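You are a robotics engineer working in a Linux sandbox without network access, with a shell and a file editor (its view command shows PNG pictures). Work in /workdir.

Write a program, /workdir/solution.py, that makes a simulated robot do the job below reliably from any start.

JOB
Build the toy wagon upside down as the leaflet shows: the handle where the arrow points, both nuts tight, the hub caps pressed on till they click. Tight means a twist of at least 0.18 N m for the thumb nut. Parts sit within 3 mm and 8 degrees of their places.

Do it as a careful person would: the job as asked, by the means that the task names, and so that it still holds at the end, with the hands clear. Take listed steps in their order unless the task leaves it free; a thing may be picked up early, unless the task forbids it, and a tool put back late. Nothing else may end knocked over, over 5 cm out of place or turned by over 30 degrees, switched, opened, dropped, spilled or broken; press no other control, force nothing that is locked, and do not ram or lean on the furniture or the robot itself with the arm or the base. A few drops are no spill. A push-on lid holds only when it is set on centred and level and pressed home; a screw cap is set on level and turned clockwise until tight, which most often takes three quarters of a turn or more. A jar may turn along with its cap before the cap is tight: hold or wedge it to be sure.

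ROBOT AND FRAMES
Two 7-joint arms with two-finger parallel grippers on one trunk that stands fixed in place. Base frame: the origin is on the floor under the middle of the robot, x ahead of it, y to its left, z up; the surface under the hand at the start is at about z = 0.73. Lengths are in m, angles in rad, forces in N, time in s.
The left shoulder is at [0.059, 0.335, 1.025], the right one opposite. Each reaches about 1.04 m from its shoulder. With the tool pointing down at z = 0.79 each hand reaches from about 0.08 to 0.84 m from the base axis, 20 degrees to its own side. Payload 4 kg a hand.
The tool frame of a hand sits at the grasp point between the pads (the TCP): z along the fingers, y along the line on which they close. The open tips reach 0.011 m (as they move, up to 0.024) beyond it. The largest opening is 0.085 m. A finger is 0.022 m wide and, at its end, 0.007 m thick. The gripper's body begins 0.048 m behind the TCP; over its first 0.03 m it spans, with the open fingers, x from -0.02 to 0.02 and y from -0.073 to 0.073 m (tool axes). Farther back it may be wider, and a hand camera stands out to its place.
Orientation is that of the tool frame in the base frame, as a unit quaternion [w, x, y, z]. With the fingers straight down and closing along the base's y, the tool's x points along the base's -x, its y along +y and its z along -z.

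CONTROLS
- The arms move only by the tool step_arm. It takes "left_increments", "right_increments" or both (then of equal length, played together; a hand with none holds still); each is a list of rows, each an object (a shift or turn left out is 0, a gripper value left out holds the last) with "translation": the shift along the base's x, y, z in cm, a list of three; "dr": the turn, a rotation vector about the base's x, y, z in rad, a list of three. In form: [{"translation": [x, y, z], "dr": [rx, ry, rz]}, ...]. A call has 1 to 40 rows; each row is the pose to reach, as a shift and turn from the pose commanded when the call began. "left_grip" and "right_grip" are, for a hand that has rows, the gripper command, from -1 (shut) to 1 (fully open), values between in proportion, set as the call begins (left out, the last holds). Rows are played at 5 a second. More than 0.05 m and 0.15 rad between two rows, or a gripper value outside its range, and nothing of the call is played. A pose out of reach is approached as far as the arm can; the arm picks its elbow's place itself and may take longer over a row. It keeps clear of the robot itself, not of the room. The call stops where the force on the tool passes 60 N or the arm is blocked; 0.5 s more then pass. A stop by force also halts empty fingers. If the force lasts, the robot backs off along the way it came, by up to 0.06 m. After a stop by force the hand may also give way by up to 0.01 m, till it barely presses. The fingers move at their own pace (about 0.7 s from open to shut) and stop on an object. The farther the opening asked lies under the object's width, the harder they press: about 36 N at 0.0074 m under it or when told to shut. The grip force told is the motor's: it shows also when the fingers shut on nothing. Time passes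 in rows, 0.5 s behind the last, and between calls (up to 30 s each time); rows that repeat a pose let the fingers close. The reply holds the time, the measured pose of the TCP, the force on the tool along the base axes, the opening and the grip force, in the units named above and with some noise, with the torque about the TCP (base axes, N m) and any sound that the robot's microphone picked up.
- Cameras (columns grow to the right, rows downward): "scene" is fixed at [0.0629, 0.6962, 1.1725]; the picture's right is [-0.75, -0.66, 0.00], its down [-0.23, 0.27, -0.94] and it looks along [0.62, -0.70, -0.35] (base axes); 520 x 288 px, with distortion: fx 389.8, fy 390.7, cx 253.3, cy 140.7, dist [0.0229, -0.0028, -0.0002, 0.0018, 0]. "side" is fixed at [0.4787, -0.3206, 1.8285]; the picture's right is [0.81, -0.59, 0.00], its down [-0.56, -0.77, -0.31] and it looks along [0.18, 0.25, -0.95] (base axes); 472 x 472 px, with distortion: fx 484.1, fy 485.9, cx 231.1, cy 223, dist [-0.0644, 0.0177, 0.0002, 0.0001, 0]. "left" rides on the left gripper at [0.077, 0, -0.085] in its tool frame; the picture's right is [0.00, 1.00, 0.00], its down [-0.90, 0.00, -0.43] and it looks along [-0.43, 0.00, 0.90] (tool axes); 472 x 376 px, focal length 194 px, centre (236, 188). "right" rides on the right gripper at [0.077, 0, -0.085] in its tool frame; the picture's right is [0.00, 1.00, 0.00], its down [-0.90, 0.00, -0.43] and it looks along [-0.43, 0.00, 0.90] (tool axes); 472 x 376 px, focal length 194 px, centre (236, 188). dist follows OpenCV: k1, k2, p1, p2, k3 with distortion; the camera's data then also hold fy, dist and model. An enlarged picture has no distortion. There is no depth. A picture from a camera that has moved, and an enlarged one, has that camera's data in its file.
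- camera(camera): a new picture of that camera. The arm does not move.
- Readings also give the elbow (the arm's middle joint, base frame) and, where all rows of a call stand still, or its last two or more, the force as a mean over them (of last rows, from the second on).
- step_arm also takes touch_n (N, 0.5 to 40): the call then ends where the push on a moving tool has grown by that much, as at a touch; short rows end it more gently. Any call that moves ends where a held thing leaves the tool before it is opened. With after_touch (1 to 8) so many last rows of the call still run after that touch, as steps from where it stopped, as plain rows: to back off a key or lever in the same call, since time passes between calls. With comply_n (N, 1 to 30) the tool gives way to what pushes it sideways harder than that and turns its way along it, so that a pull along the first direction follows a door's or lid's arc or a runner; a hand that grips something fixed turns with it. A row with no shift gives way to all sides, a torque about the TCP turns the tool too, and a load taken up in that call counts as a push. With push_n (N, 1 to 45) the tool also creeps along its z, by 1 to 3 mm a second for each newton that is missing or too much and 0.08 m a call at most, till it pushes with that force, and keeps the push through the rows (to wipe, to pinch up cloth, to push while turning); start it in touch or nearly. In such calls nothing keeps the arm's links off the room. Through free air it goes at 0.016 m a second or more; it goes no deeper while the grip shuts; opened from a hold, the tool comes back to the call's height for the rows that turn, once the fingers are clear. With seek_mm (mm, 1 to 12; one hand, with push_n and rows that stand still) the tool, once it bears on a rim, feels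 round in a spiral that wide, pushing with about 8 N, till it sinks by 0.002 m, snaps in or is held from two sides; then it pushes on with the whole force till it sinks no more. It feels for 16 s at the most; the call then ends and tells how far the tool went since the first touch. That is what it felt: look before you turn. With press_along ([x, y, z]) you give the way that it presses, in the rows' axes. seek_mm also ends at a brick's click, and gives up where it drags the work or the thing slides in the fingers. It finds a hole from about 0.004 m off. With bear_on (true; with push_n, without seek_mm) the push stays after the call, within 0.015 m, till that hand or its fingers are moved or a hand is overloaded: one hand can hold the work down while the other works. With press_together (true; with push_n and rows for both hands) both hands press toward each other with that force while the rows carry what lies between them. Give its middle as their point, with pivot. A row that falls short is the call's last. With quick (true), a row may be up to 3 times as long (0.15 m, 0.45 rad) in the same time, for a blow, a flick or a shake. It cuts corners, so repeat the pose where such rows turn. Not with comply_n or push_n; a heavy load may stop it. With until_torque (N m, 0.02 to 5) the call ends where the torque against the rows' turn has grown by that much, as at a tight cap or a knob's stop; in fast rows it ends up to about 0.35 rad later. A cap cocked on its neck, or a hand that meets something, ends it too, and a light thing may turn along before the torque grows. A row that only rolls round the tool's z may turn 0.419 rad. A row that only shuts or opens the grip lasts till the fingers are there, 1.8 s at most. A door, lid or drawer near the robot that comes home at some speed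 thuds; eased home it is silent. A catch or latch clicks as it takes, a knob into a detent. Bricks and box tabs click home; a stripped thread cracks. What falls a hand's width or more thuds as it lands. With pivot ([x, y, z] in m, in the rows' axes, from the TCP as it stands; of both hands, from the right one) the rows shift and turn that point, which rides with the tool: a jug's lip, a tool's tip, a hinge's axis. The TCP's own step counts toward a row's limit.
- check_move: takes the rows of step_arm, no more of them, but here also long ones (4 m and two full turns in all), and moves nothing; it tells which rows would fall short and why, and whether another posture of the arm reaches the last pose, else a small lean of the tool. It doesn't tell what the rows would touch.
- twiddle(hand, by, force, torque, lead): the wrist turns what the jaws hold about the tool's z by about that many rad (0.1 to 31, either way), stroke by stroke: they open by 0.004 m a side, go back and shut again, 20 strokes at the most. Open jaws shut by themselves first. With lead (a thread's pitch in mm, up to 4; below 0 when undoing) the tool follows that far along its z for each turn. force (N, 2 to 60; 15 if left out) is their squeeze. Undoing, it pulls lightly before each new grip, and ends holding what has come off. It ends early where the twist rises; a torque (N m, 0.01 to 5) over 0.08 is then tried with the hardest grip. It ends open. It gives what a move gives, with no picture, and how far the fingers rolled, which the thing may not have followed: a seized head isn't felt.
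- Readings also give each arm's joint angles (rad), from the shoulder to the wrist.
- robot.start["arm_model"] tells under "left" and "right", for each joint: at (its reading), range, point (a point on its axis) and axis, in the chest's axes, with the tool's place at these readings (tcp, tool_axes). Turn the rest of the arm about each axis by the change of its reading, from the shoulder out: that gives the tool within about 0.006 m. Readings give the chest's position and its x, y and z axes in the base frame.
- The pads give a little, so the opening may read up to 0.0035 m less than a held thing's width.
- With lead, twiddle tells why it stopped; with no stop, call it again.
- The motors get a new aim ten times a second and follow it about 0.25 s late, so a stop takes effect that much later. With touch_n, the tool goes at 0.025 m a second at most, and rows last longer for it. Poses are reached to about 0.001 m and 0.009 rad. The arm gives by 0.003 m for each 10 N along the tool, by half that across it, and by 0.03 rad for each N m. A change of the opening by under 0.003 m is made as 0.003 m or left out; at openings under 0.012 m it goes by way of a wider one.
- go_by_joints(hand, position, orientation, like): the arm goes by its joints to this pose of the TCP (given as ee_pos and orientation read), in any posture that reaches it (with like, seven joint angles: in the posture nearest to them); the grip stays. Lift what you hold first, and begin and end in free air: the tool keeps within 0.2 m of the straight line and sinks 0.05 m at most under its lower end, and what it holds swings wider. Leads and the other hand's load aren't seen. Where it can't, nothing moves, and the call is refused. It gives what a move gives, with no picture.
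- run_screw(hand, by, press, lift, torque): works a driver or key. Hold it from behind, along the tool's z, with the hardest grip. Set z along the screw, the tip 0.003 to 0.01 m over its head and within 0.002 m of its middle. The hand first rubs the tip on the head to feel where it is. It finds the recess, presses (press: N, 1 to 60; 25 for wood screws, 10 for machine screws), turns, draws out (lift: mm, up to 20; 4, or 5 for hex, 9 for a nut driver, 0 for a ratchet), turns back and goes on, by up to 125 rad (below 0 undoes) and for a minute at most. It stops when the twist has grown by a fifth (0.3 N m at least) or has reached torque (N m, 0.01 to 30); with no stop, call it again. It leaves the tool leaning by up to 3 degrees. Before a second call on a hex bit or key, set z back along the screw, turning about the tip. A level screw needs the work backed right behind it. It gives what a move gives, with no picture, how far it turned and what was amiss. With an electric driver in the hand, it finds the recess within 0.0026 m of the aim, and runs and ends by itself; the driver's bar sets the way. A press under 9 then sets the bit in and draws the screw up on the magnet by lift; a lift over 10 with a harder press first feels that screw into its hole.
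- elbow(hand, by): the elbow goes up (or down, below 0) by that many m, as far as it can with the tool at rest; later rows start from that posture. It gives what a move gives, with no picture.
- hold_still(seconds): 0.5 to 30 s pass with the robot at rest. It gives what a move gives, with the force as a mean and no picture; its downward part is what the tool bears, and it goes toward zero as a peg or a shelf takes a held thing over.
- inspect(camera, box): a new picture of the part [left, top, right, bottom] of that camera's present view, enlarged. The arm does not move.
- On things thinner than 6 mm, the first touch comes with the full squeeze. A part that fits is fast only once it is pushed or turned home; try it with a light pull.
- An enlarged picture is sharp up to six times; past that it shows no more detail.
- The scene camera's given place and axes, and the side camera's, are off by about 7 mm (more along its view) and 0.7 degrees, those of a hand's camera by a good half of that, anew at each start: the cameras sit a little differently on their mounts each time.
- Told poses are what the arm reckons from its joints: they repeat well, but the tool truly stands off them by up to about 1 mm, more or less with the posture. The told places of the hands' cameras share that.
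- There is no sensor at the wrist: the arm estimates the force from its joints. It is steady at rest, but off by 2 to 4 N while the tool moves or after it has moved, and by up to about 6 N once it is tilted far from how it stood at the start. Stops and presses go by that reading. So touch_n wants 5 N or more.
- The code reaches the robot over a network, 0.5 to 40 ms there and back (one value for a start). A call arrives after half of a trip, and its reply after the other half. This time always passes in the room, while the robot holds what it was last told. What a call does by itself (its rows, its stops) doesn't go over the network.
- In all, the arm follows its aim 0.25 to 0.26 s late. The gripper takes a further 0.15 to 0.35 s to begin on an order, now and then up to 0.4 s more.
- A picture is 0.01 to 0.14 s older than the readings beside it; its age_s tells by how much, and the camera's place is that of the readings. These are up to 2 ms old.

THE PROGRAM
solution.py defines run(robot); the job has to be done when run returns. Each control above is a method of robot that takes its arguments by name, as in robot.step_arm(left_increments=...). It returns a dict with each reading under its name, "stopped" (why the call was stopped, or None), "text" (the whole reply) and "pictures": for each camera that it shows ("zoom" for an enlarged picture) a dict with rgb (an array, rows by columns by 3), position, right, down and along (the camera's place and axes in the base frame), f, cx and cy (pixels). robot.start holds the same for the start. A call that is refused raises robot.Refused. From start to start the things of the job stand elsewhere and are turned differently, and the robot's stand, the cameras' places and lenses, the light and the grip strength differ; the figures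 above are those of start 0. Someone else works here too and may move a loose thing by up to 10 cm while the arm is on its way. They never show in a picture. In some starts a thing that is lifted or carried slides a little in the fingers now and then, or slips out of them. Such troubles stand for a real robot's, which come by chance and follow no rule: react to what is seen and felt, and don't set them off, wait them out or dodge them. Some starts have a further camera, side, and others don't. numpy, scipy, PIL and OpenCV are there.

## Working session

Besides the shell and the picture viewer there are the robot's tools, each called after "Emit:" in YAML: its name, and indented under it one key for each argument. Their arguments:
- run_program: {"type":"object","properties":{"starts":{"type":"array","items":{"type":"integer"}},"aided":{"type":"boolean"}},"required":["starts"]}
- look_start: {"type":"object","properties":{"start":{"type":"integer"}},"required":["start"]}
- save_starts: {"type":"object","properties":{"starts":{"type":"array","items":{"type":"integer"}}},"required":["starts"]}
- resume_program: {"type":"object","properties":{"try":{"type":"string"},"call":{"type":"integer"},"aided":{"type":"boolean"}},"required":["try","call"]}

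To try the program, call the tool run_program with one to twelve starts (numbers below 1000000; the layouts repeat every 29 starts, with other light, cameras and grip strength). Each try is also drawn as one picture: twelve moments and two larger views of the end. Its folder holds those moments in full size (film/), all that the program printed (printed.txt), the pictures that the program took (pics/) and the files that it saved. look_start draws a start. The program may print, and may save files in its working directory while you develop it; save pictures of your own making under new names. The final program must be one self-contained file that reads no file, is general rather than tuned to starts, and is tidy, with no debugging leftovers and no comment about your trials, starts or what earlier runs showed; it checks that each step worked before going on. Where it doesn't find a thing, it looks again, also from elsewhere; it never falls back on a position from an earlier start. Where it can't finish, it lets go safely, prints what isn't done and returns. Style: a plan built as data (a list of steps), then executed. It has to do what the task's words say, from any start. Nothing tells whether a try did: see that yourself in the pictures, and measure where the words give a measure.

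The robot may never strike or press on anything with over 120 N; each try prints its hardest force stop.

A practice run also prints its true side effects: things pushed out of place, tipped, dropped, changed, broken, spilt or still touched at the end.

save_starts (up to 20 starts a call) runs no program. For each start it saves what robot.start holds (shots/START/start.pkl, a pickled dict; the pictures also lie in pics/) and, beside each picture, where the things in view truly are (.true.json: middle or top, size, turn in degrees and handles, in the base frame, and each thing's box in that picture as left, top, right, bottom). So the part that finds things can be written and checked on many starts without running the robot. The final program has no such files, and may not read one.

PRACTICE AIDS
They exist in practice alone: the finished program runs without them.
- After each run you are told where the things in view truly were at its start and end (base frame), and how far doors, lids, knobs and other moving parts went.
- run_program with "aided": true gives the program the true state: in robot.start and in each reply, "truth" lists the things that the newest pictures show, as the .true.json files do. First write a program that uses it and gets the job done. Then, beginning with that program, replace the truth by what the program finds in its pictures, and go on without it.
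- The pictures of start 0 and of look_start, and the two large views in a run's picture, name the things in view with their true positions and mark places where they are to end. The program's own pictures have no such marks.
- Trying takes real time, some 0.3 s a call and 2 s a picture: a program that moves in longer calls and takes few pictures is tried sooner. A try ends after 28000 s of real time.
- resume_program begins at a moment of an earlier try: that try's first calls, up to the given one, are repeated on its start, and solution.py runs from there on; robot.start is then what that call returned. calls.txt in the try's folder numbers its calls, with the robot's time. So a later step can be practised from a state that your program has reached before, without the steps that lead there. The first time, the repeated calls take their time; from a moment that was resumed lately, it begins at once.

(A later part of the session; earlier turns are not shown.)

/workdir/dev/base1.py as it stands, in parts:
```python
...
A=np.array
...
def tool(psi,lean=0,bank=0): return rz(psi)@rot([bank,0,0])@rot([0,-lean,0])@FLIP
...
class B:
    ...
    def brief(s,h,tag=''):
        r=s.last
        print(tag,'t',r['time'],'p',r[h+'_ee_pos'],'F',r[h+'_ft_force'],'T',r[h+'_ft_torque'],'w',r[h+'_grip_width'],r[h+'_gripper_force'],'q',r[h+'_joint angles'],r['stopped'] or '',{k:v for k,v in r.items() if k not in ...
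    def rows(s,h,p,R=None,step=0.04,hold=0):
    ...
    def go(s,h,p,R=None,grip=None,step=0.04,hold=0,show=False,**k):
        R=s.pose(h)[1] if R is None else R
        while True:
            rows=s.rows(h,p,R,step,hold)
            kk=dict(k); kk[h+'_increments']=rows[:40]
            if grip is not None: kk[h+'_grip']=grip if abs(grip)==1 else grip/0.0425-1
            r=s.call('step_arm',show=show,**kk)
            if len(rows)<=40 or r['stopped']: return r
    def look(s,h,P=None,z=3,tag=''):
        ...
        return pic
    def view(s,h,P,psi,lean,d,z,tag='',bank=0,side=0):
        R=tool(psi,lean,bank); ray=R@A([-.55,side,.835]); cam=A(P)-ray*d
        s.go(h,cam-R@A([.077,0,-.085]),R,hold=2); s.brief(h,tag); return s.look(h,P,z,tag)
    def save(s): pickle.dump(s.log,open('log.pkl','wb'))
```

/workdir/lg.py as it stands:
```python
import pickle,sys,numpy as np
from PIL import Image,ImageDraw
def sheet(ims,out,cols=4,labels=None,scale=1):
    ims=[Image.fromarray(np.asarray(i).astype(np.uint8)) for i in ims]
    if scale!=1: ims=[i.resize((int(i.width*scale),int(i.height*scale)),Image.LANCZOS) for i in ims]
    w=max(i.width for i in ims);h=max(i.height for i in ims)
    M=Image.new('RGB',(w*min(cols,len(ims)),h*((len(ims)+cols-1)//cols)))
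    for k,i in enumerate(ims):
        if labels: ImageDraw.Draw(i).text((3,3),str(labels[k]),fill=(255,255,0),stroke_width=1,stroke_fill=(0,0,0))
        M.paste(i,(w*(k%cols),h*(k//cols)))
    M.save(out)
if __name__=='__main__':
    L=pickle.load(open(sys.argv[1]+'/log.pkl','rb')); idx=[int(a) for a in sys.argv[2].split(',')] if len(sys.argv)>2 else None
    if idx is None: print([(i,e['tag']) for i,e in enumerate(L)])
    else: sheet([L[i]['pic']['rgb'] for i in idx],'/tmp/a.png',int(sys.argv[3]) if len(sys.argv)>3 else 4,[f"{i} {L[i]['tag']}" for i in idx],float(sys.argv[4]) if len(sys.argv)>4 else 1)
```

View /tmp/a.png

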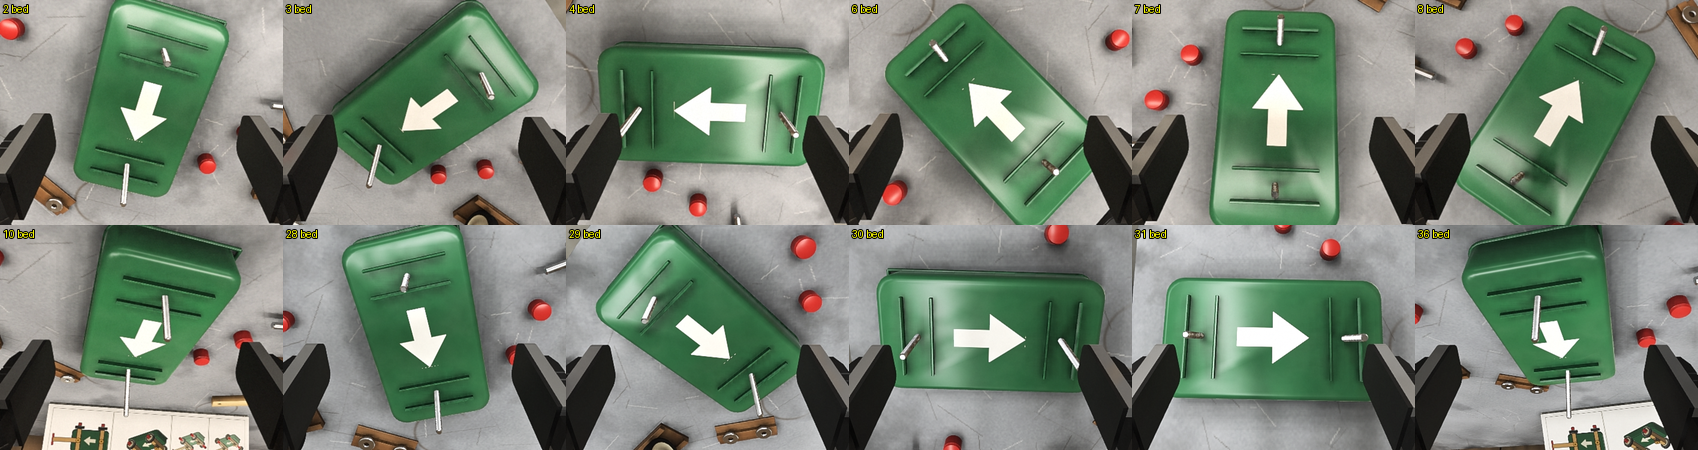

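```bash
cd /workdir; cat > dev/10_math.py <<'E'
"""Builds the toy wagon upside down, in the leaflet's order, with both arms.

Everything is found with the two hand cameras: colour patches say roughly where a
part is, and its edges, fitted to the enlarged picture, say exactly where.
"""
from collections import namedtuple
from itertools import product

import cv2
import numpy as np
from scipy.ndimage import gaussian_filter1d, map_coordinates
from scipy.optimize import least_squares
from scipy.spatial.transform import Rotation

MM = 0.001
X, Y, Z = np.eye(3)


# ---------------------------------------------------------------- frames

def vec(*values):
    return np.array(values, float)


def norm(v):
    return float(np.linalg.norm(v))


def unit(v):
    return v / np.maximum(np.linalg.norm(v, axis=-1, keepdims=True), 1e-12)


def wrap(angle):
    return (angle + np.pi) % (2 * np.pi) - np.pi


def turn(rotvec):
    return Rotation.from_rotvec(rotvec).as_matrix()


def rotvec(matrix):
    return Rotation.from_matrix(matrix).as_rotvec()


def bearing(v):
    return float(np.arctan2(v[1], v[0]))


def level(angle):
    return vec(np.cos(angle), np.sin(angle), 0)


def angle_between(a, b):
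    return float(np.arccos(np.clip(unit(a) @ unit(b), -1, 1)))


def swing(a, b):
    """The smallest rotation, as a vector, that takes direction a to direction b."""
    return unit(np.cross(a, b)) * angle_between(a, b)


class Pose:
    """A place p and axes R (columns)."""

    def __init__(self, p=(0, 0, 0), R=np.eye(3)):
        self.p, self.R = np.array(p, float), np.array(R, float)

    def __mul__(self, other):
        return Pose(self.at(other.p), self.R @ other.R)

    def inverse(self):
        return Pose(-self.p @ self.R, self.R.T)

    def at(self, points):
        return np.asarray(points) @ self.R.T + self.p

    def local(self, points):
        return (np.asarray(points) - self.p) @ self.R

    def shifted(self, shift):
        return Pose(self.p + shift, self.R)

    def nudged(self, twist):
        """Shifted and turned along its own axes."""
        return self * Pose(twist[:3], turn(twist[3:]))

    def turned(self, rotation, about):
        R = turn(rotation)
        return Pose(about + R @ (self.p - about), R @ self.R)

    x = property(lambda self: self.R[:, 0])
    y = property(lambda self: self.R[:, 1])
    z = property(lambda self: self.R[:, 2])
    yaw = property(lambda self: bearing(self.R[:, 0]))


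def upright(p, yaw=0.0):
    return Pose(p, turn(yaw * Z))

E
cat > dev/20_vision.py <<'E'

# ---------------------------------------------------------------- pictures and edge fitting

CHANNELS = {
    'light': vec(0.4, 0.35, 0.25),
    'green': vec(-0.6, 1.0, -0.4),
    'red': vec(1.0, -1.0, 0.0),
    'warm': vec(0.8, 0.2, -1.0),
}


class View:
    """A picture, with the pose of its camera corrected by the camera's mount error."""

    def __init__(self, picture, mount=np.zeros(6), gain=np.ones(3)):
        self.rgb = picture['rgb'].astype(np.float32) * gain.astype(np.float32)
        self.f = picture['f']
        self.centre = vec(picture['cx'], picture['cy']) - 0.5
        self.size = vec(*self.rgb.shape[1::-1])
        axes = np.stack([picture['right'], picture['down'], picture['along']], axis=1)
        self.told = Pose(picture['position'], Rotation.from_matrix(axes).as_matrix())
        self.camera = self.told.nudged(mount)
        self.screens = []
        self.channels = {}

    def project(self, points, camera=None):
        q = (camera or self.camera).local(points)
        return q[..., :2] / np.maximum(q[..., 2:], 1e-3) * self.f + self.centre

    def on_level(self, pixels, height):
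        q = (np.asarray(pixels, float) - self.centre) / self.f
        rays = np.concatenate([q, np.ones_like(q[..., :1])], axis=-1) @ self.camera.R.T
        return self.camera.p + rays * (height - self.camera.p[2]) / np.minimum(rays[..., 2:], -1e-3)

    def scale(self, point):
        """Pixels per metre at a point."""
        return self.f / max(self.camera.local(point)[2], 0.02)

    def shows(self, points):
        """Which points lie in the picture and are not behind one of its screens (boxes)."""
        pixels = self.project(points)
        seen = np.all((pixels > 3) & (pixels < self.size - 4), axis=-1)
        seen &= self.camera.local(points)[..., 2] > 0.02
        for box in self.screens:
            seen &= ~box.hides(self.camera.p, points)
        return seen

    def sample(self, channel, pixels):
        if channel not in self.channels:
            plane = self.rgb @ CHANNELS[channel].astype(np.float32)
            self.channels[channel] = cv2.GaussianBlur(plane, (0, 0), 0.8)
        return map_coordinates(self.channels[channel], [pixels[..., 1], pixels[..., 0]], order=1, mode='nearest')


class Box:
    """A solid block, given by a pose and its lower and upper bounds along that pose's axes."""

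    def __init__(self, low, high, pose=Pose()):
        self.low, self.high, self.pose = np.minimum(low, high), np.maximum(low, high), pose

    def moved(self, pose):
        return Box(self.low, self.high, pose * self.pose)

    def grown(self, margin):
        return Box(self.low - margin, self.high + margin, self.pose)

    def corners(self):
        return self.pose.at(list(product(*zip(self.low, self.high))))

    def distance(self, points):
        """Distance of points from the block, below zero inside it."""
        q = self.pose.local(points)
        d = np.maximum(self.low - q, q - self.high)
        return np.linalg.norm(np.maximum(d, 0), axis=-1) + np.minimum(d.max(axis=-1), 0)

    def surface(self, spacing):
        ticks = [np.linspace(a, b, int((b - a) / spacing) + 2) for a, b in zip(self.low, self.high)]
        grid = np.stack(np.meshgrid(*ticks), axis=-1).reshape(-1, 3)
        return self.pose.at(grid[np.any((grid == self.low) | (grid == self.high), axis=1)])

    def hides(self, eye, points):
        start = self.pose.local(eye)
        way = self.pose.local(points) - start
        way = np.where(np.abs(way) < 1e-9, 1e-9, way)
        a, b = (self.low - start) / way, (self.high - start) / way
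        return np.maximum(np.minimum(a, b).max(axis=-1), 0) < np.minimum(np.maximum(a, b).min(axis=-1), 1)


# Points on an edge, its direction and its outward direction there, which of them face the
# camera, and the colour channel that falls (sign 1), rises (-1) or does either (0) outward.
Edge = namedtuple('Edge', 'points along out facing channel sign')
Match = namedtuple('Match', 'points pixels normals found')
Fit = namedtuple('Fit', 'pose support count')


def line(a, b, out, channel, sign=1, facing=True, count=14):
    a, b = np.asarray(a, float), np.asarray(b, float)
    points = a + np.outer(np.linspace(0.1, 0.9, count), b - a)
    same = np.ones((count, 1))
    return Edge(points, same * unit(b - a), same * out, np.full(count, facing), channel, sign)


def circle(radius, height, channel, sign=1, facing=lambda points, out: True, count=48):
    """A circle round the z axis."""
    angles = np.arange(count) * 2 * np.pi / count
    out = np.stack([np.cos(angles), np.sin(angles), 0 * angles], axis=1)
    points = out * radius + height * Z
    return Edge(points, np.cross(Z, out), out, np.full(count, True) & facing(points, out), channel, sign)


def block_outline(low, high, eye, channel, spacing=5 * MM):
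    """The edges of a block that make its outline as seen from eye."""
    edges = []
    for k in range(3):
        i, j = (k + 1) % 3, (k + 2) % 3
        for si, sj in product((-1, 1), repeat=2):
            a = np.array(low, float)
            a[i], a[j] = (high if si > 0 else low)[i], (high if sj > 0 else low)[j]
            b = a.copy()
            b[k] = high[k]
            front_i, front_j = si * (eye[i] - a[i]) > 0, sj * (eye[j] - a[j]) > 0
            out = si * np.eye(3)[i] + sj * np.eye(3)[j]
            count = int(np.clip((high[k] - low[k]) / spacing, 8, 26))
            edges.append(line(a, b, out, channel, facing=front_i != front_j, count=count))
    return edges


def drum_outline(radius, low, high, eye, channel, sign=1):
    """The outline of a cylinder along z as seen from eye."""
    edges = []
    for height, side in ((low, -1), (high, 1)):
        def outermost(points, out):
            front = np.sum(unit(eye - points) * out, axis=1)
            return front < -0.03 if side * (eye[2] - height) > 0 else front > 0.03
        rim = circle(radius, height, channel, sign, outermost)
        edges.append(rim._replace(out=rim.out + side * Z))
    apart = norm(eye[:2])
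    for side in (-1, 1):
        out = level(bearing(eye) + side * np.arccos(min(radius / max(apart, 1e-9), 1)))
        edges.append(line(out * radius + low * Z, out * radius + high * Z, out, channel, sign,
                          apart > 3 * radius, count=8))
    return edges


def edge_pixels(view, pose, edge):
    """An edge's points in the picture, with their outward normals and whether they show."""
    points = pose.at(edge.points)
    pixels = view.project(points)
    along = view.project(pose.at(edge.points + 1e-4 * edge.along)) - pixels
    out = view.project(pose.at(edge.points + 1e-4 * edge.out)) - pixels
    normals = unit(along[:, ::-1] * (1, -1))
    normals *= np.sign(np.sum(normals * out, axis=1, keepdims=True))
    seen = edge.facing & (np.linalg.norm(along, axis=1) > 0.2e-4 * view.scale(pose.p))
    return pixels, normals, seen & view.shows(points) if seen.any() else seen


def match_edges(view, shape, pose, reach):
    """Searches across each edge of a shape, up to reach pixels, for the step in the picture."""
    steps = np.arange(-reach - 2, reach + 2.01, 0.5)
    parts = []
    for edge in shape(pose.local(view.camera.p)):
        pixels, normals, seen = edge_pixels(view, pose, edge)
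        pixels, normals = pixels[seen], normals[seen]
        values = view.sample(edge.channel, pixels[:, None] + steps[:, None] * normals[:, None])
        fall = -2 * gaussian_filter1d(values, 1.5, axis=1, order=1, mode='nearest')
        fall = fall * edge.sign if edge.sign else np.abs(fall)
        before, here, after = fall[:, 2:-4], fall[:, 3:-3], fall[:, 4:-2]
        peaks = np.where((here >= before) & (here > after), here, 0)
        best = np.argmax(peaks * np.exp(-0.7 * (steps[3:-3] / reach) ** 2), axis=1)
        a, b, c = (v[np.arange(len(best)), best] for v in (before, here, after))
        offset = steps[3:-3][best] + 0.25 * np.clip((a - c) / np.minimum(a - 2 * b + c, -1e-9), -1, 1)
        found = peaks[np.arange(len(best)), best] > 2.5
        parts.append((edge.points[seen], pixels + offset[:, None] * normals, normals, found))
    return Match(*(np.concatenate(column) for column in zip(*parts)))


def misfit(view, match, pose, camera=None):
    """How many pixels each matched point lies off its edge."""
    return np.sum((view.project(pose.at(match.points), camera) - match.pixels) * match.normals, axis=1)


def slide_to_edges(view, shape, pose, reach, spins=(0.0,)):
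    """Slides a shape across the picture, also spun about its z, to where its edges agree best."""
    span = reach * view.scale(pose.p)
    ticks = np.linspace(-span, span, 2 * int(min(span / 1.5, 14)) + 3)
    shifts = np.stack(np.meshgrid(ticks, ticks), axis=-1).reshape(-1, 1, 2)
    gap = max(1.5, ticks[1] - ticks[0])
    best = (-np.inf, pose)
    for spin in spins:
        trial, score = pose.nudged(vec(0, 0, 0, 0, 0, spin)), np.zeros(len(shifts))
        for edge in shape(trial.local(view.camera.p)):
            pixels, normals, seen = edge_pixels(view, trial, edge)
            at, across = pixels[seen][::2] + shifts, gap * normals[seen][::2]
            fall = view.sample(edge.channel, at - across) - view.sample(edge.channel, at + across)
            score += np.tanh((fall * edge.sign if edge.sign else np.abs(fall)) / 30).sum(axis=1)
        k = np.argmax(score)
        if score[k] > best[0]:
            best = (score[k], trial.shifted(view.camera.R[:, :2] @ shifts[k, 0] / view.scale(pose.p)))
    return best[1]


def fit_shape(views, shape, prior, spread, reach=4 * MM, spins=(0.0,)):
    """The pose near prior in which a shape's edges lie on the pictures' edges.

    spread holds how far prior may be off along and about its own axes; support in
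    the result is the share of the visible edge points that agree with the pictures.
    """
    spread = np.asarray(spread, float)
    first = slide_to_edges(views[0], shape, prior, reach, spins) if reach else prior
    twist = np.concatenate([prior.local(first.p), rotvec(prior.R.T @ first.R)])
    for pixels in (9, 5, 3, 2):
        matches = [match_edges(view, shape, prior.nudged(twist), pixels) for view in views]
        found = np.concatenate([match.found for match in matches])
        if found.sum() < 8:
            return Fit(prior, 0.0, len(found))

        def errors(twist):
            pose = prior.nudged(twist)
            return np.concatenate([misfit(view, match, pose) for view, match in zip(views, matches)])

        for _ in range(4):
            error = errors(twist)
            slope = np.stack([(errors(twist + 1e-6 * e) - error) / 1e-6 for e in np.eye(6)], axis=1)
            weight = 0.5 * found / (1 + (error / (0.25 * pixels)) ** 2)
            twist = twist - np.linalg.solve(slope.T @ (weight[:, None] * slope) + np.diag(spread ** -2),
                                            slope.T @ (weight * error) + twist / spread ** 2)
    return Fit(prior.nudged(twist), float(np.mean(found & (np.abs(errors(twist)) < 1.3))), len(found))

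E
cat > /tmp/rect.py <<'E'
import sys; sys.path.insert(0,'/workdir')
exec(open('/workdir/dev/10_math.py').read()); exec(open('/workdir/dev/20_vision.py').read())
import pickle
from lg import sheet
np.set_printoptions(precision=2,suppress=True,linewidth=200)
ARROW=np.array([[35,0],[0,25],[0,9],[-35,9],[-35,-9],[0,-9],[0,-25]])*MM
def arrow(P=ARROW,z=0.036):
    P=np.c_[P,np.full(7,z)]
    return [line(a,b,np.cross(b-a,Z),'light',count=16) for a,b in zip(P,np.roll(P,-1,0))]
def overlay(v,shape,pose,k=2):
    im=cv2.resize(np.clip(v.rgb,0,255).astype('u1'),None,fx=k,fy=k,interpolation=cv2.INTER_CUBIC)
    for e in shape(pose.local(v.camera.p)):
        px,n,s=edge_pixels(v,pose,e)
        for p in px[s]: cv2.circle(im,tuple(int(a) for a in ((p+.5)*k-.5)*16),16,(255,0,255),-1,cv2.LINE_AA,4)
    return im
def load(run):
    L=pickle.load(open(run+'/log.pkl','rb')); T={}
    for e in L:
        for t in e['truth'] or []: T[t['name'],tuple(t['centre'])]=t
    return L,list(T.values())
def tpose(t,dyaw=0): return upright([*t['centre'][:2],.73],np.radians(t['yaw']+dyaw))
E
cat > /tmp/cal.py <<'E'
exec(open('/tmp/rect.py').read())
from dev.base1 import quat_R
M={}
for run in sys.argv[1:]:
    L,T=load(run); bed=tpose([t for t in T if t['name']=='wagon bed'][0],90)
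    for h in ('left','right'):
        E=[e for e in L if e['tag']=='bed' and e['hand']==h]; V=[View(e['pic']) for e in E]
        N=[Pose(*e['pose']).inverse()*v.told for e,v in zip(E,V)]
        print('nominal',np.mean([n.p for n in N],0)*1e3,np.std([n.p for n in N],0)*1e3,np.mean([n.z for n in N],0)*1e3)
        F=[fit_shape([v],lambda eye:arrow(),bed,[.01,.01,.01,.02,.02,.05],reach=.01) for v in V]
        print([round(f.support,2) for f in F])
        Ms=[match_edges(v,lambda eye:arrow(),f.pose,3) for v,f in zip(V,F)]
        def geo(g): return np.array([[g[0],0],[g[1],g[2]],[g[1],g[3]],[-g[0],g[3]],[-g[0],-g[3]],[g[1],-g[3]],[g[1],-g[2]]])
        def res(x):
            pose=bed.nudged(vec(x[6],x[7],x[8],0,0,x[9])); pts=np.concatenate([e.points for e in arrow(geo(x[10:14]))])
            return np.concatenate([(misfit(v,m._replace(points=pts),pose,v.told.nudged(x[:6]))+x[14])*m.found for v,m in zip(V,Ms)])
        r=least_squares(res,np.r_[np.zeros(10),.035,0,.025,.009,0],x_scale=1e-3,loss='soft_l1',f_scale=.3); x=r.x
        print(run,h,'t',x[:3]*1e3,'w',np.degrees(x[3:6]),'bed',x[6:9]*1e3,np.degrees(x[9]).round(2),'geo',x[10:14]*1e3,'bias',x[14].round(2),'rms',r.fun.std().round(2), r.fun.reshape(len(V),-1).std(1))
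        M[run,h]=x[:6]
pickle.dump(M,open('/tmp/mounts.pkl','wb'))
E
python3 /tmp/cal.py runs/004_start9 runs/004_start6
```

```text
nominal [ 77.83   0.26 -85.12] [0.18 0.17 0.15] [-430.07   -0.02  902.8 ]
[1.0, 1.0, 1.0, 0.97, 1.0, 1.0, 1.0, 1.0, 1.0]
runs/004_start9 left t [ 2.42  2.25 -2.49] w [-0.24 -0.96  0.76] bed [ 0.41 -1.3   4.96] -1.73 geo [35.45 -0.07 25.36  9.09] bias 0.69 rms 0.22 [0.09 0.23 0.18 0.31 0.23 0.11 0.26 0.25 0.18]
nominal [ 76.2    0.74 -85.37] [0.14 0.18 0.27] [-430.74   -0.07  902.48]
[1.0, 1.0, 1.0, 1.0, 1.0, 1.0, 1.0, 1.0, 1.0]
runs/004_start9 right t [ 2.69 -1.07 -5.93] w [-0.22 -0.23  1.01] bed [ 0.2  -0.56  4.4 ] -1.32 geo [36.15 -0.2  25.98  9.37] bias 0.42 rms 0.18 [0.25 0.14 0.16 0.14 0.2  0.11 0.1  0.11 0.28]
nominal [ 77.69   0.15 -85.26] [0.13 0.22 0.17] [-429.65    0.61  903.  ]
[1.0, 1.0, 1.0, 0.86, 0.86, 0.86, 0.86, 0.86, 0.99]
runs/004_start6 left t [-8.31  1.89 -0.84] w [-0.3  -0.45  0.26] bed [ 0.18 -0.33  4.41] -0.17 geo [35.04 -0.01 25.06  8.98] bias 0.85 rms 0.17 [0.19 0.1  0.19 0.16 0.09 0.12 0.09 0.08 0.3 ]
nominal [ 76.23   0.84 -85.26] [0.17 0.08 0.14] [-430.68   -0.28  902.51]
[0.86, 0.86, 0.86, 0.86, 0.86, 0.86, 0.86, 0.86, 1.0]
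runs/004_start6 right t [ -6.97  -6.75 -16.54] w [-0.26 -0.06  0.52] bed [ 0.43 -0.45  4.74] -0.9 geo [36.17 -0.09 25.94  9.31] bias 0.8 rms 0.19 [0.32 0.11 0.14 0.12 0.27 0.1  0.1  0.18 0.24]
```

```bash
cd /workdir; sed -i 's/def arrow(P=ARROW,z=0.036)/def arrow(P=ARROW,z=0.0405)/' /tmp/rect.py; sed -i 's/geo(x\[10:14\])/ARROW/' /tmp/cal.py; python3 /tmp/cal.py runs/004_start9 runs/004_start6 | grep runs; cat > /tmp/r2.py <<'E'
exec(open('/tmp/rect.py').read())
M=pickle.load(open('/tmp/mounts.pkl','rb')); run='runs/004_start9'; L,T=load(run)
def near(name,e):
    v=View(e['pic']); c=v.on_level([v.size/2],.745)[0]
    return min([t for t in T if t['name']==name],key=lambda t:norm(t['centre']-c))
def rect(i,pose,u,w,W,H,res=.25):
    e=L[i]; v=View(e['pic'],M[run,e['hand']])
    a,b=np.meshgrid(np.arange(-W,W,res)*MM,np.arange(H,-H,-res)*MM)
    px=v.project(pose.at(a[...,None]*u+b[...,None]*w)).astype('f')
    im=cv2.remap(e['pic']['rgb'],px[...,0],px[...,1],cv2.INTER_CUBIC)
    for k in range(-(W//10)*10,W,10): cv2.line(im,(int((k+W)/res),0),(int((k+W)/res),9 if k%50 else 999),(0,255,255),1)
    for k in range(-(H//10)*10,H,10): cv2.line(im,(0,int((H-k)/res)),(9 if k%50 else 999,int((H-k)/res)),(0,255,255),1)
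    return im
bed=tpose(near('wagon bed',L[5]),90); beam=tpose(near('axle beam',L[13])); ha=tpose(near('wagon handle',L[24]),-90)
ims=[rect(5,bed.shifted(.0405*Z),X,Y,115,65),rect(4,bed.shifted(.06*Z),X,Z,115,65),rect(13,beam.shifted(.029*Z),X,Y,115,30),rect(11,beam.shifted(.02*Z),X,Z,115,30),rect(24,ha.shifted(.01*Z),X,Y,115,40),rect(55,tpose(near('thick washer',L[55])).shifted(.012*Z),X,Y,115,40)]
Image=__import__('PIL.Image').Image
Image.fromarray(np.vstack([np.hstack(ims[i:i+2]) for i in (0,2,4)])).save('/tmp/a.png')
E
python3 /tmp/r2.py
```

```text
runs/004_start9 left t [2.34 2.76 0.49] w [-0.21 -0.94  0.81] bed [ 0.37 -1.29  0.4 ] -1.78 geo [35.17 -0.   25.    9.  ] bias 0.72 rms 0.22 [0.09 0.22 0.19 0.32 0.25 0.12 0.24 0.24 0.18]
runs/004_start9 right t [ 2.9  -0.11  1.21] w [-0.22 -0.3   0.96] bed [ 0.13 -0.55 -0.22] -1.26 geo [33.98  0.   25.    9.  ] bias 0.63 rms 0.19 [0.28 0.13 0.15 0.15 0.21 0.1  0.11 0.11 0.27]
runs/004_start6 left t [-8.38  1.94 -0.46] w [-0.3  -0.43  0.3 ] bed [ 0.18 -0.33 -0.11] -0.21 geo [-314.67    0.     25.      9.  ] bias 0.83 rms 0.17 [0.19 0.1  0.2  0.17 0.1  0.11 0.09 0.09 0.29]
runs/004_start6 right t [-6.55 -5.26 -8.27] w [-0.21 -0.13  0.44] bed [ 0.38 -0.43  0.08] -0.81 geo [704.53   0.    25.     9.  ] bias 0.89 rms 0.2 [0.31 0.1  0.15 0.14 0.27 0.1  0.11 0.19 0.24]
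```

View /tmp/a.png

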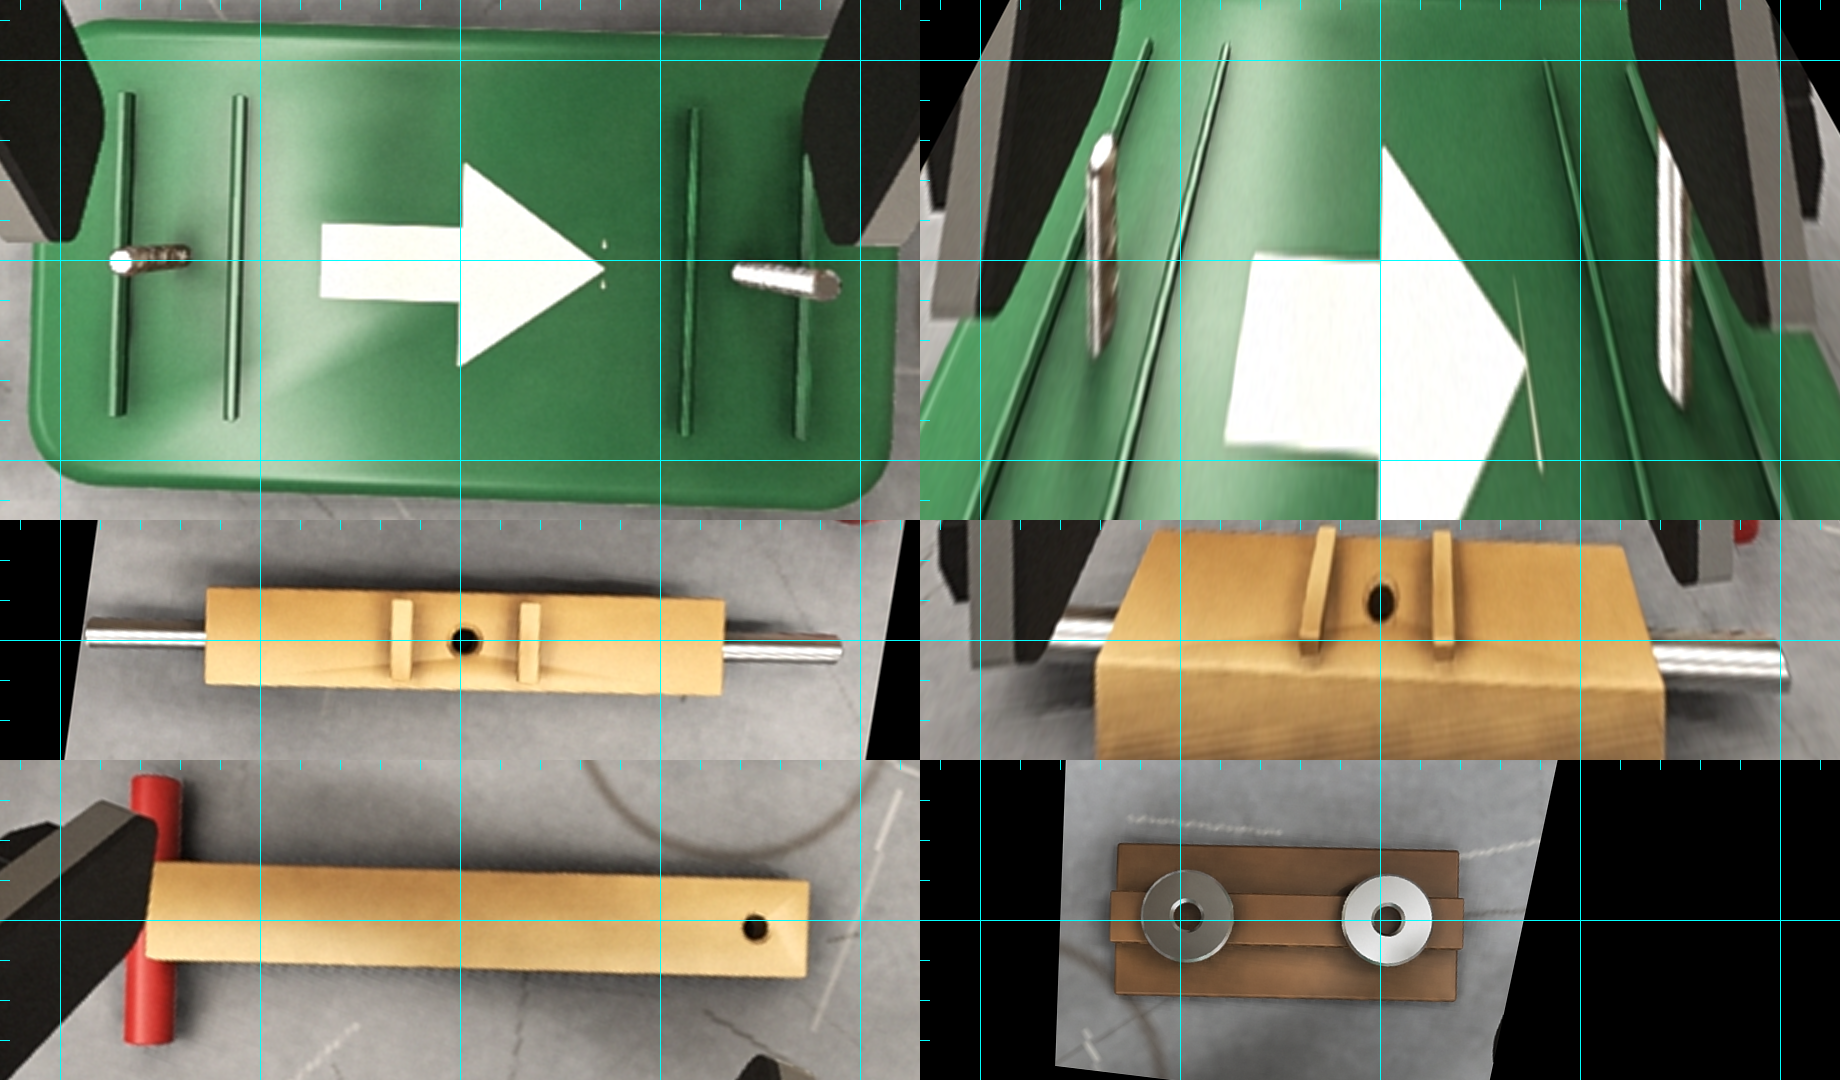

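```bash
cd /workdir; python3 - <<'E'
s=open('dev/base1.py').read()
s=s.replace("def view(s,h,P,psi,lean,d,z,tag='',bank=0,side=0):","def view(s,h,P,psi,lean,d,z,tag='',bank=0,side=0,up=0.58):").replace("ray=R@A([-.55,side,.835])","ray=R@A([-np.sin(up),side,np.cos(up)])")
s=s.replace("        print(tag,'t'","        open('out.txt','a').write(' '.join(map(str,(tag,'t'").replace("not in k and 'mean' not in k} or '')","not in k and 'mean' not in k} or '')))+'\\n')")
open('dev/base1.py','w').write(s)
E
cat > dev/e3.py <<'E'
def run(robot):
    b=B(robot); T=robot.start['truth']
    f=lambda n,sg=0:[A(t['centre']) for t in T if t['name']==n and t['centre'][1]*sg>=0]
    b.look('left'); b.look('right')
    b.go('right',[0.35,-0.5,1.0],tool(1.5))
    bed=f('wagon bed')[0]; bed[2]=0.77
    for h,sg in (('left',1),('right',-1)):
        for psi,lean,d,side,up in ((-2.6,0,.3,0,.45),(-2.6,0,.24,0,.6),(-1.57,0.0,.26,.3*sg,.6),(-1.57,0.3,.2,0,.2),(-1.57,0.6,.34,0,.6),(-1.57,0.6,.21,0,.6),(-0.8,0.7,.21,0,.7),
            (0,0.7,.21,0,.6),(0,0.7,.21,.5,.4),(0,0.7,.21,-.5,.4),(0,0.7,.22,0,.1),(0,0.7,.35,0,.6),(0.7,0.7,.22,0,.6),(0,1.1,.2,0,.4),(-1.57,1.1,.2,0,.3),(-1.57,-0.4,.3,0,.6)):
            b.view(h,bed,psi*sg,lean,d,d*10.5,'bed',side=side,up=up)
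        p,R=b.pose(h); b.go(h,p+[0,0,.1])
        beam=f('axle beam',sg)[0]
        for psi,lean,d,up in ((-1.57,-0.4,.22,.6),(-1.57,0.7,.19,.55),(0,0.7,.19,.45),(0,-.3,.2,.55),(1.57,-.3,.2,.6)):
            b.view(h,beam,psi*sg,lean,d,1.9,'beam',up=up)
        w=f('wagon wheel',sg)[0]
        for psi,lean,d in ((1.57,-0.1,.17),(0,0.6,.17),(-1.57,-0.2,.18)):
            b.view(h,w,psi*sg,lean,d,3.3,'wheel',up=.75)
        b.go(h,[0.35,0.5*sg,1.0],tool(-1.5*sg))
    b.go('right',[0.55,-0.2,0.9],tool(0))
    b.go('left',[0.55,0.1,0.9],tool(-1.57,1.2))
    b.go('left',[0.55,0.1,0.9],tool(-1.57,1.7))
    for psi in (0,1.57):
        b.go('right',[0.55,-0.2,0.9],tool(psi),hold=2); b.look('left',[0.55,-0.2,1.0],1.6,'grip')
    b.go('right',[0.55,-0.2,0.9],tool(1.57),grip=0.025,hold=4); b.look('left',[0.55,-0.2,.94],3.5,'grip')
    b.go('right',[0.55,-0.2,0.9],tool(0),hold=2); b.look('left',[0.55,-0.2,.94],3.5,'grip')
    b.save()
E
cat dev/base1.py dev/e3.py > solution.py
```

```text
(no output)
```

Emit:
run_program:
  starts: [11]
  aided: true

```text
start 11: the program ran to its end; ended at 160 s after 114 calls; force stops 0; side effects: none; picture: runs/005_start11/film.png
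truly, at the start (base frame, m): wagon bed middle [0.682, -0.03, 0.778], turned -90.0 degrees; axle beam middle [0.541, 0.161, 0.747], turned -105.0 degrees; wagon wheel middle [0.703, 0.209, 0.764], turned -176.0 degrees; wagon wheel middle [0.707, 0.144, 0.764], turned -176.0 degrees; thick washer middle [0.857, -0.075, 0.74], turned -82.0 degrees; axle beam middle [0.524, -0.247, 0.747], turned -100.0 degrees; wagon wheel middle [0.747, -0.185, 0.764], turned 0.0 degrees; wagon wheel middle [0.747, -0.251, 0.764], turned 0.0 degrees; thick washer middle [0.864, -0.124, 0.74], turned -82.0 degrees; wagon handle middle [0.822, 0.269, 0.736], turned -7.0 degrees; hub cap middle [0.604, 0.149, 0.739], turned -108.0 degrees; hub cap middle [0.673, 0.297, 0.739], turned -83.0 degrees; thumb nut middle [0.583, -0.306, 0.737], turned -110.0 degrees; hub cap middle [0.666, -0.217, 0.739], turned -119.0 degrees; hub cap middle [0.667, -0.175, 0.739], turned -90.0 degrees; thumb nut middle [0.833, -0.369, 0.737], turned -99.0 degrees
truly, at the end (base frame, m): wagon bed middle [0.692, -0.012, 0.778], turned -96.0 degrees; axle beam middle [0.541, 0.161, 0.747], turned -105.0 degrees; wagon wheel middle [0.703, 0.209, 0.764], turned -176.0 degrees; wagon wheel middle [0.707, 0.144, 0.764], turned -177.0 degrees; thick washer middle [0.857, -0.075, 0.74], turned -82.0 degrees; axle beam middle [0.56, -0.199, 0.747], turned -101.0 degrees; wagon wheel middle [0.749, -0.183, 0.764], turned -125.0 degrees; wagon wheel middle [0.779, -0.216, 0.749], turned -138.0 degrees; thick washer middle [0.864, -0.124, 0.74], turned -82.0 degrees; wagon handle middle [0.822, 0.269, 0.736], turned -7.0 degrees; hub cap middle [0.604, 0.149, 0.739], turned -108.0 degrees; hub cap middle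 [0.673, 0.297, 0.739], turned -83.0 degrees; thumb nut middle [0.583, -0.306, 0.737], turned -110.0 degrees; hub cap middle [0.666, -0.217, 0.739], turned -119.0 degrees; hub cap middle [0.667, -0.175, 0.739], turned -90.0 degrees; thumb nut middle [0.833, -0.369, 0.737], turned -99.0 degrees
```

```bash
cd /workdir; grep -c reach runs/005_start11/out.txt; python3 /tmp/cal.py runs/004_start9 runs/004_start6 runs/005_start11 | tail -6; sed 's/arrow(ARROW)/arrow(geo(x[10:14]))/; s/^pickle.dump.*//' /tmp/cal.py > /tmp/cal2.py; python3 /tmp/cal2.py runs/005_start11 | grep runs
```

```text
4
nominal [ 77.77   0.22 -85.2 ] [0.17 0.17 0.12] [-430.03    0.13  902.81]
[1.0, 1.0, 1.0, 0.94, 0.99, 0.86, 1.0, 1.0, 1.0, 1.0, 1.0, 1.0, 1.0, 1.0, 0.16, 0.26]
runs/005_start11 left t [-0.59 -1.09 -1.13] w [0.31 0.13 0.05] bed [-0.03 -0.45  0.24] 0.41 geo [35.  0. 25.  9.] bias 0.5 rms 3.87 [ 0.29  0.2   0.33  0.41  0.22  0.38  0.17  0.32  0.22  0.47  0.6   0.17  0.62  0.39  6.58 13.63]
nominal [ 76.18   0.79 -85.29] [0.16 0.16 0.12] [-430.2     0.27  902.73]
[0.11, 0.13, 0.22, 0.23, 0.24, 0.25, 0.12, 0.0, 0.12, 0.0, 0.0, 0.21, 0.12, 0.0, 1.0, 1.0]
runs/005_start11 right t [-31.64  13.17  20.9 ] w [3.21 7.58 1.88] bed [ 1.07 14.67 -5.66] -6.78 geo [35. -0. 25.  9.] bias -0.33 rms 7.18 [ 1.74  5.93 12.33 14.71  1.33 13.84  4.84  0.39  2.02  0.65  2.71  7.51  0.53  0.4   4.29  3.38]
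runs/005_start11 left t [-0.59 -1.12 -1.03] w [0.3  0.13 0.04] bed [ 0.41 -0.43  0.2 ] 0.43 geo [36.18 -1.43 26.87  9.92] bias -1.37 rms 3.85 [ 0.28  0.18  0.24  0.39  0.13  0.25  0.12  0.26  0.21  0.41  0.58  0.15  0.6   0.41  6.4  13.66]
runs/005_start11 right t [-0.64 -1.17  1.45] w [-0.06  0.29  0.59] bed [-0.24 19.25  0.68] -5.58 geo [43.95  9.24 24.46  8.87] bias 0.97 rms 7.87 [ 6.02  5.91  7.64  7.34  7.41  9.03  4.5   2.86  5.43  2.4   2.78  0.06  3.9   1.51 12.23 18.63]
```

```bash
cd /workdir; python3 - <<'E'
import pickle
L=pickle.load(open('runs/005_start11/log.pkl','rb')); prev=None; seen=set()
for i,e in enumerate(L):
    cur={(t['name'],tuple(t['centre']),t['yaw'],t['tilt']) for t in e['truth']}
    if i>1 and cur-seen: print(i,e['tag'],e['hand'],e['pose'][0],cur-seen)
    seen|=cur
E
grep reach runs/005_start11/out.txt | cut -c1-330; python3 lg.py runs/005_start11 15,16,41,42,43,44,46,47,50,51,52,53 4 0.9
```

```text
16 bed left [0.6823 0.0724 0.8019] {('wagon bed', (0.692, -0.012, 0.778), -96.0, 0)}
25 wheel left [0.7035 0.1553 0.8009] {('wagon wheel', (0.707, 0.144, 0.764), -177.0, 90)}
42 beam right [ 0.524  -0.1655  0.8176] {('axle beam', (0.56, -0.199, 0.747), -101.0, 0)}
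47 wheel right [ 0.75   -0.2258  0.8036] {('wagon wheel', (0.748, -0.185, 0.764), 1.0, 90), ('wagon wheel', (0.775, -0.241, 0.77), -164.0, 74)}
48 wheel right [ 0.7538 -0.1857  0.8142] {('wagon wheel', (0.779, -0.216, 0.749), -138.0, 21), ('wagon wheel', (0.749, -0.183, 0.764), -125.0, 89)}
bed t 8.8 p [0.6554, -0.067, 0.8858] F [0.5, 4.0, -1.2] T [-0.59, -0.05, 0.08] w 0.0853 0.2 q [0.574, 1.325, -0.511, 0.056, 0.501, 1.765, 1.791]  {'left hand out of reach, approached as far as the arm can': 'row 2 (row 2: joint 4 at its end (1 is at the shoulder); short by 0.009 m and 0.052 rad)'}
bed t 39.0 p [0.6806, -0.0864, 0.8536] F [1.8, 2.6, -2.3] T [-0.47, 0.2, -0.04] w 0.0853 0.2 q [0.553, 1.36, 0.593, 0.045, 2.431, -1.667, -2.11]  {'left hand out of reach, approached as far as the arm can': 'row 8 (row 8: joint 4 at its end (1 is at the shoulder); short by 0.009 m and 0.052 rad)'}
bed t 76.1 p [0.6864, 0.0168, 0.8906] F [0.2, -2.1, -1.3] T [0.11, 0.06, 0.06] w 0.0853 0.1 q [0.499, 1.333, -0.838, 0.035, 0.831, 1.778, 1.627]  {'right hand out of reach, approached as far as the arm can': 'row 4 (row 4: joint 4 at its end (1 is at the shoulder); short by 0.01 m and 0.07 rad)'}
bed t 106.5 p [0.6813, 0.0461, 0.8609] F [-1.0, -0.4, 0.5] T [0.07, -0.28, 0.28] w 0.0853 0.0 q [0.574, 1.344, 1.236, 0.077, 1.89, -1.754, -2.082]  {'right hand out of reach, approached as far as the arm can': 'row 9 (row 9: joint 4 at its end (1 is at the shoulder); short by 0.01 m and 0.052 rad)'}
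```

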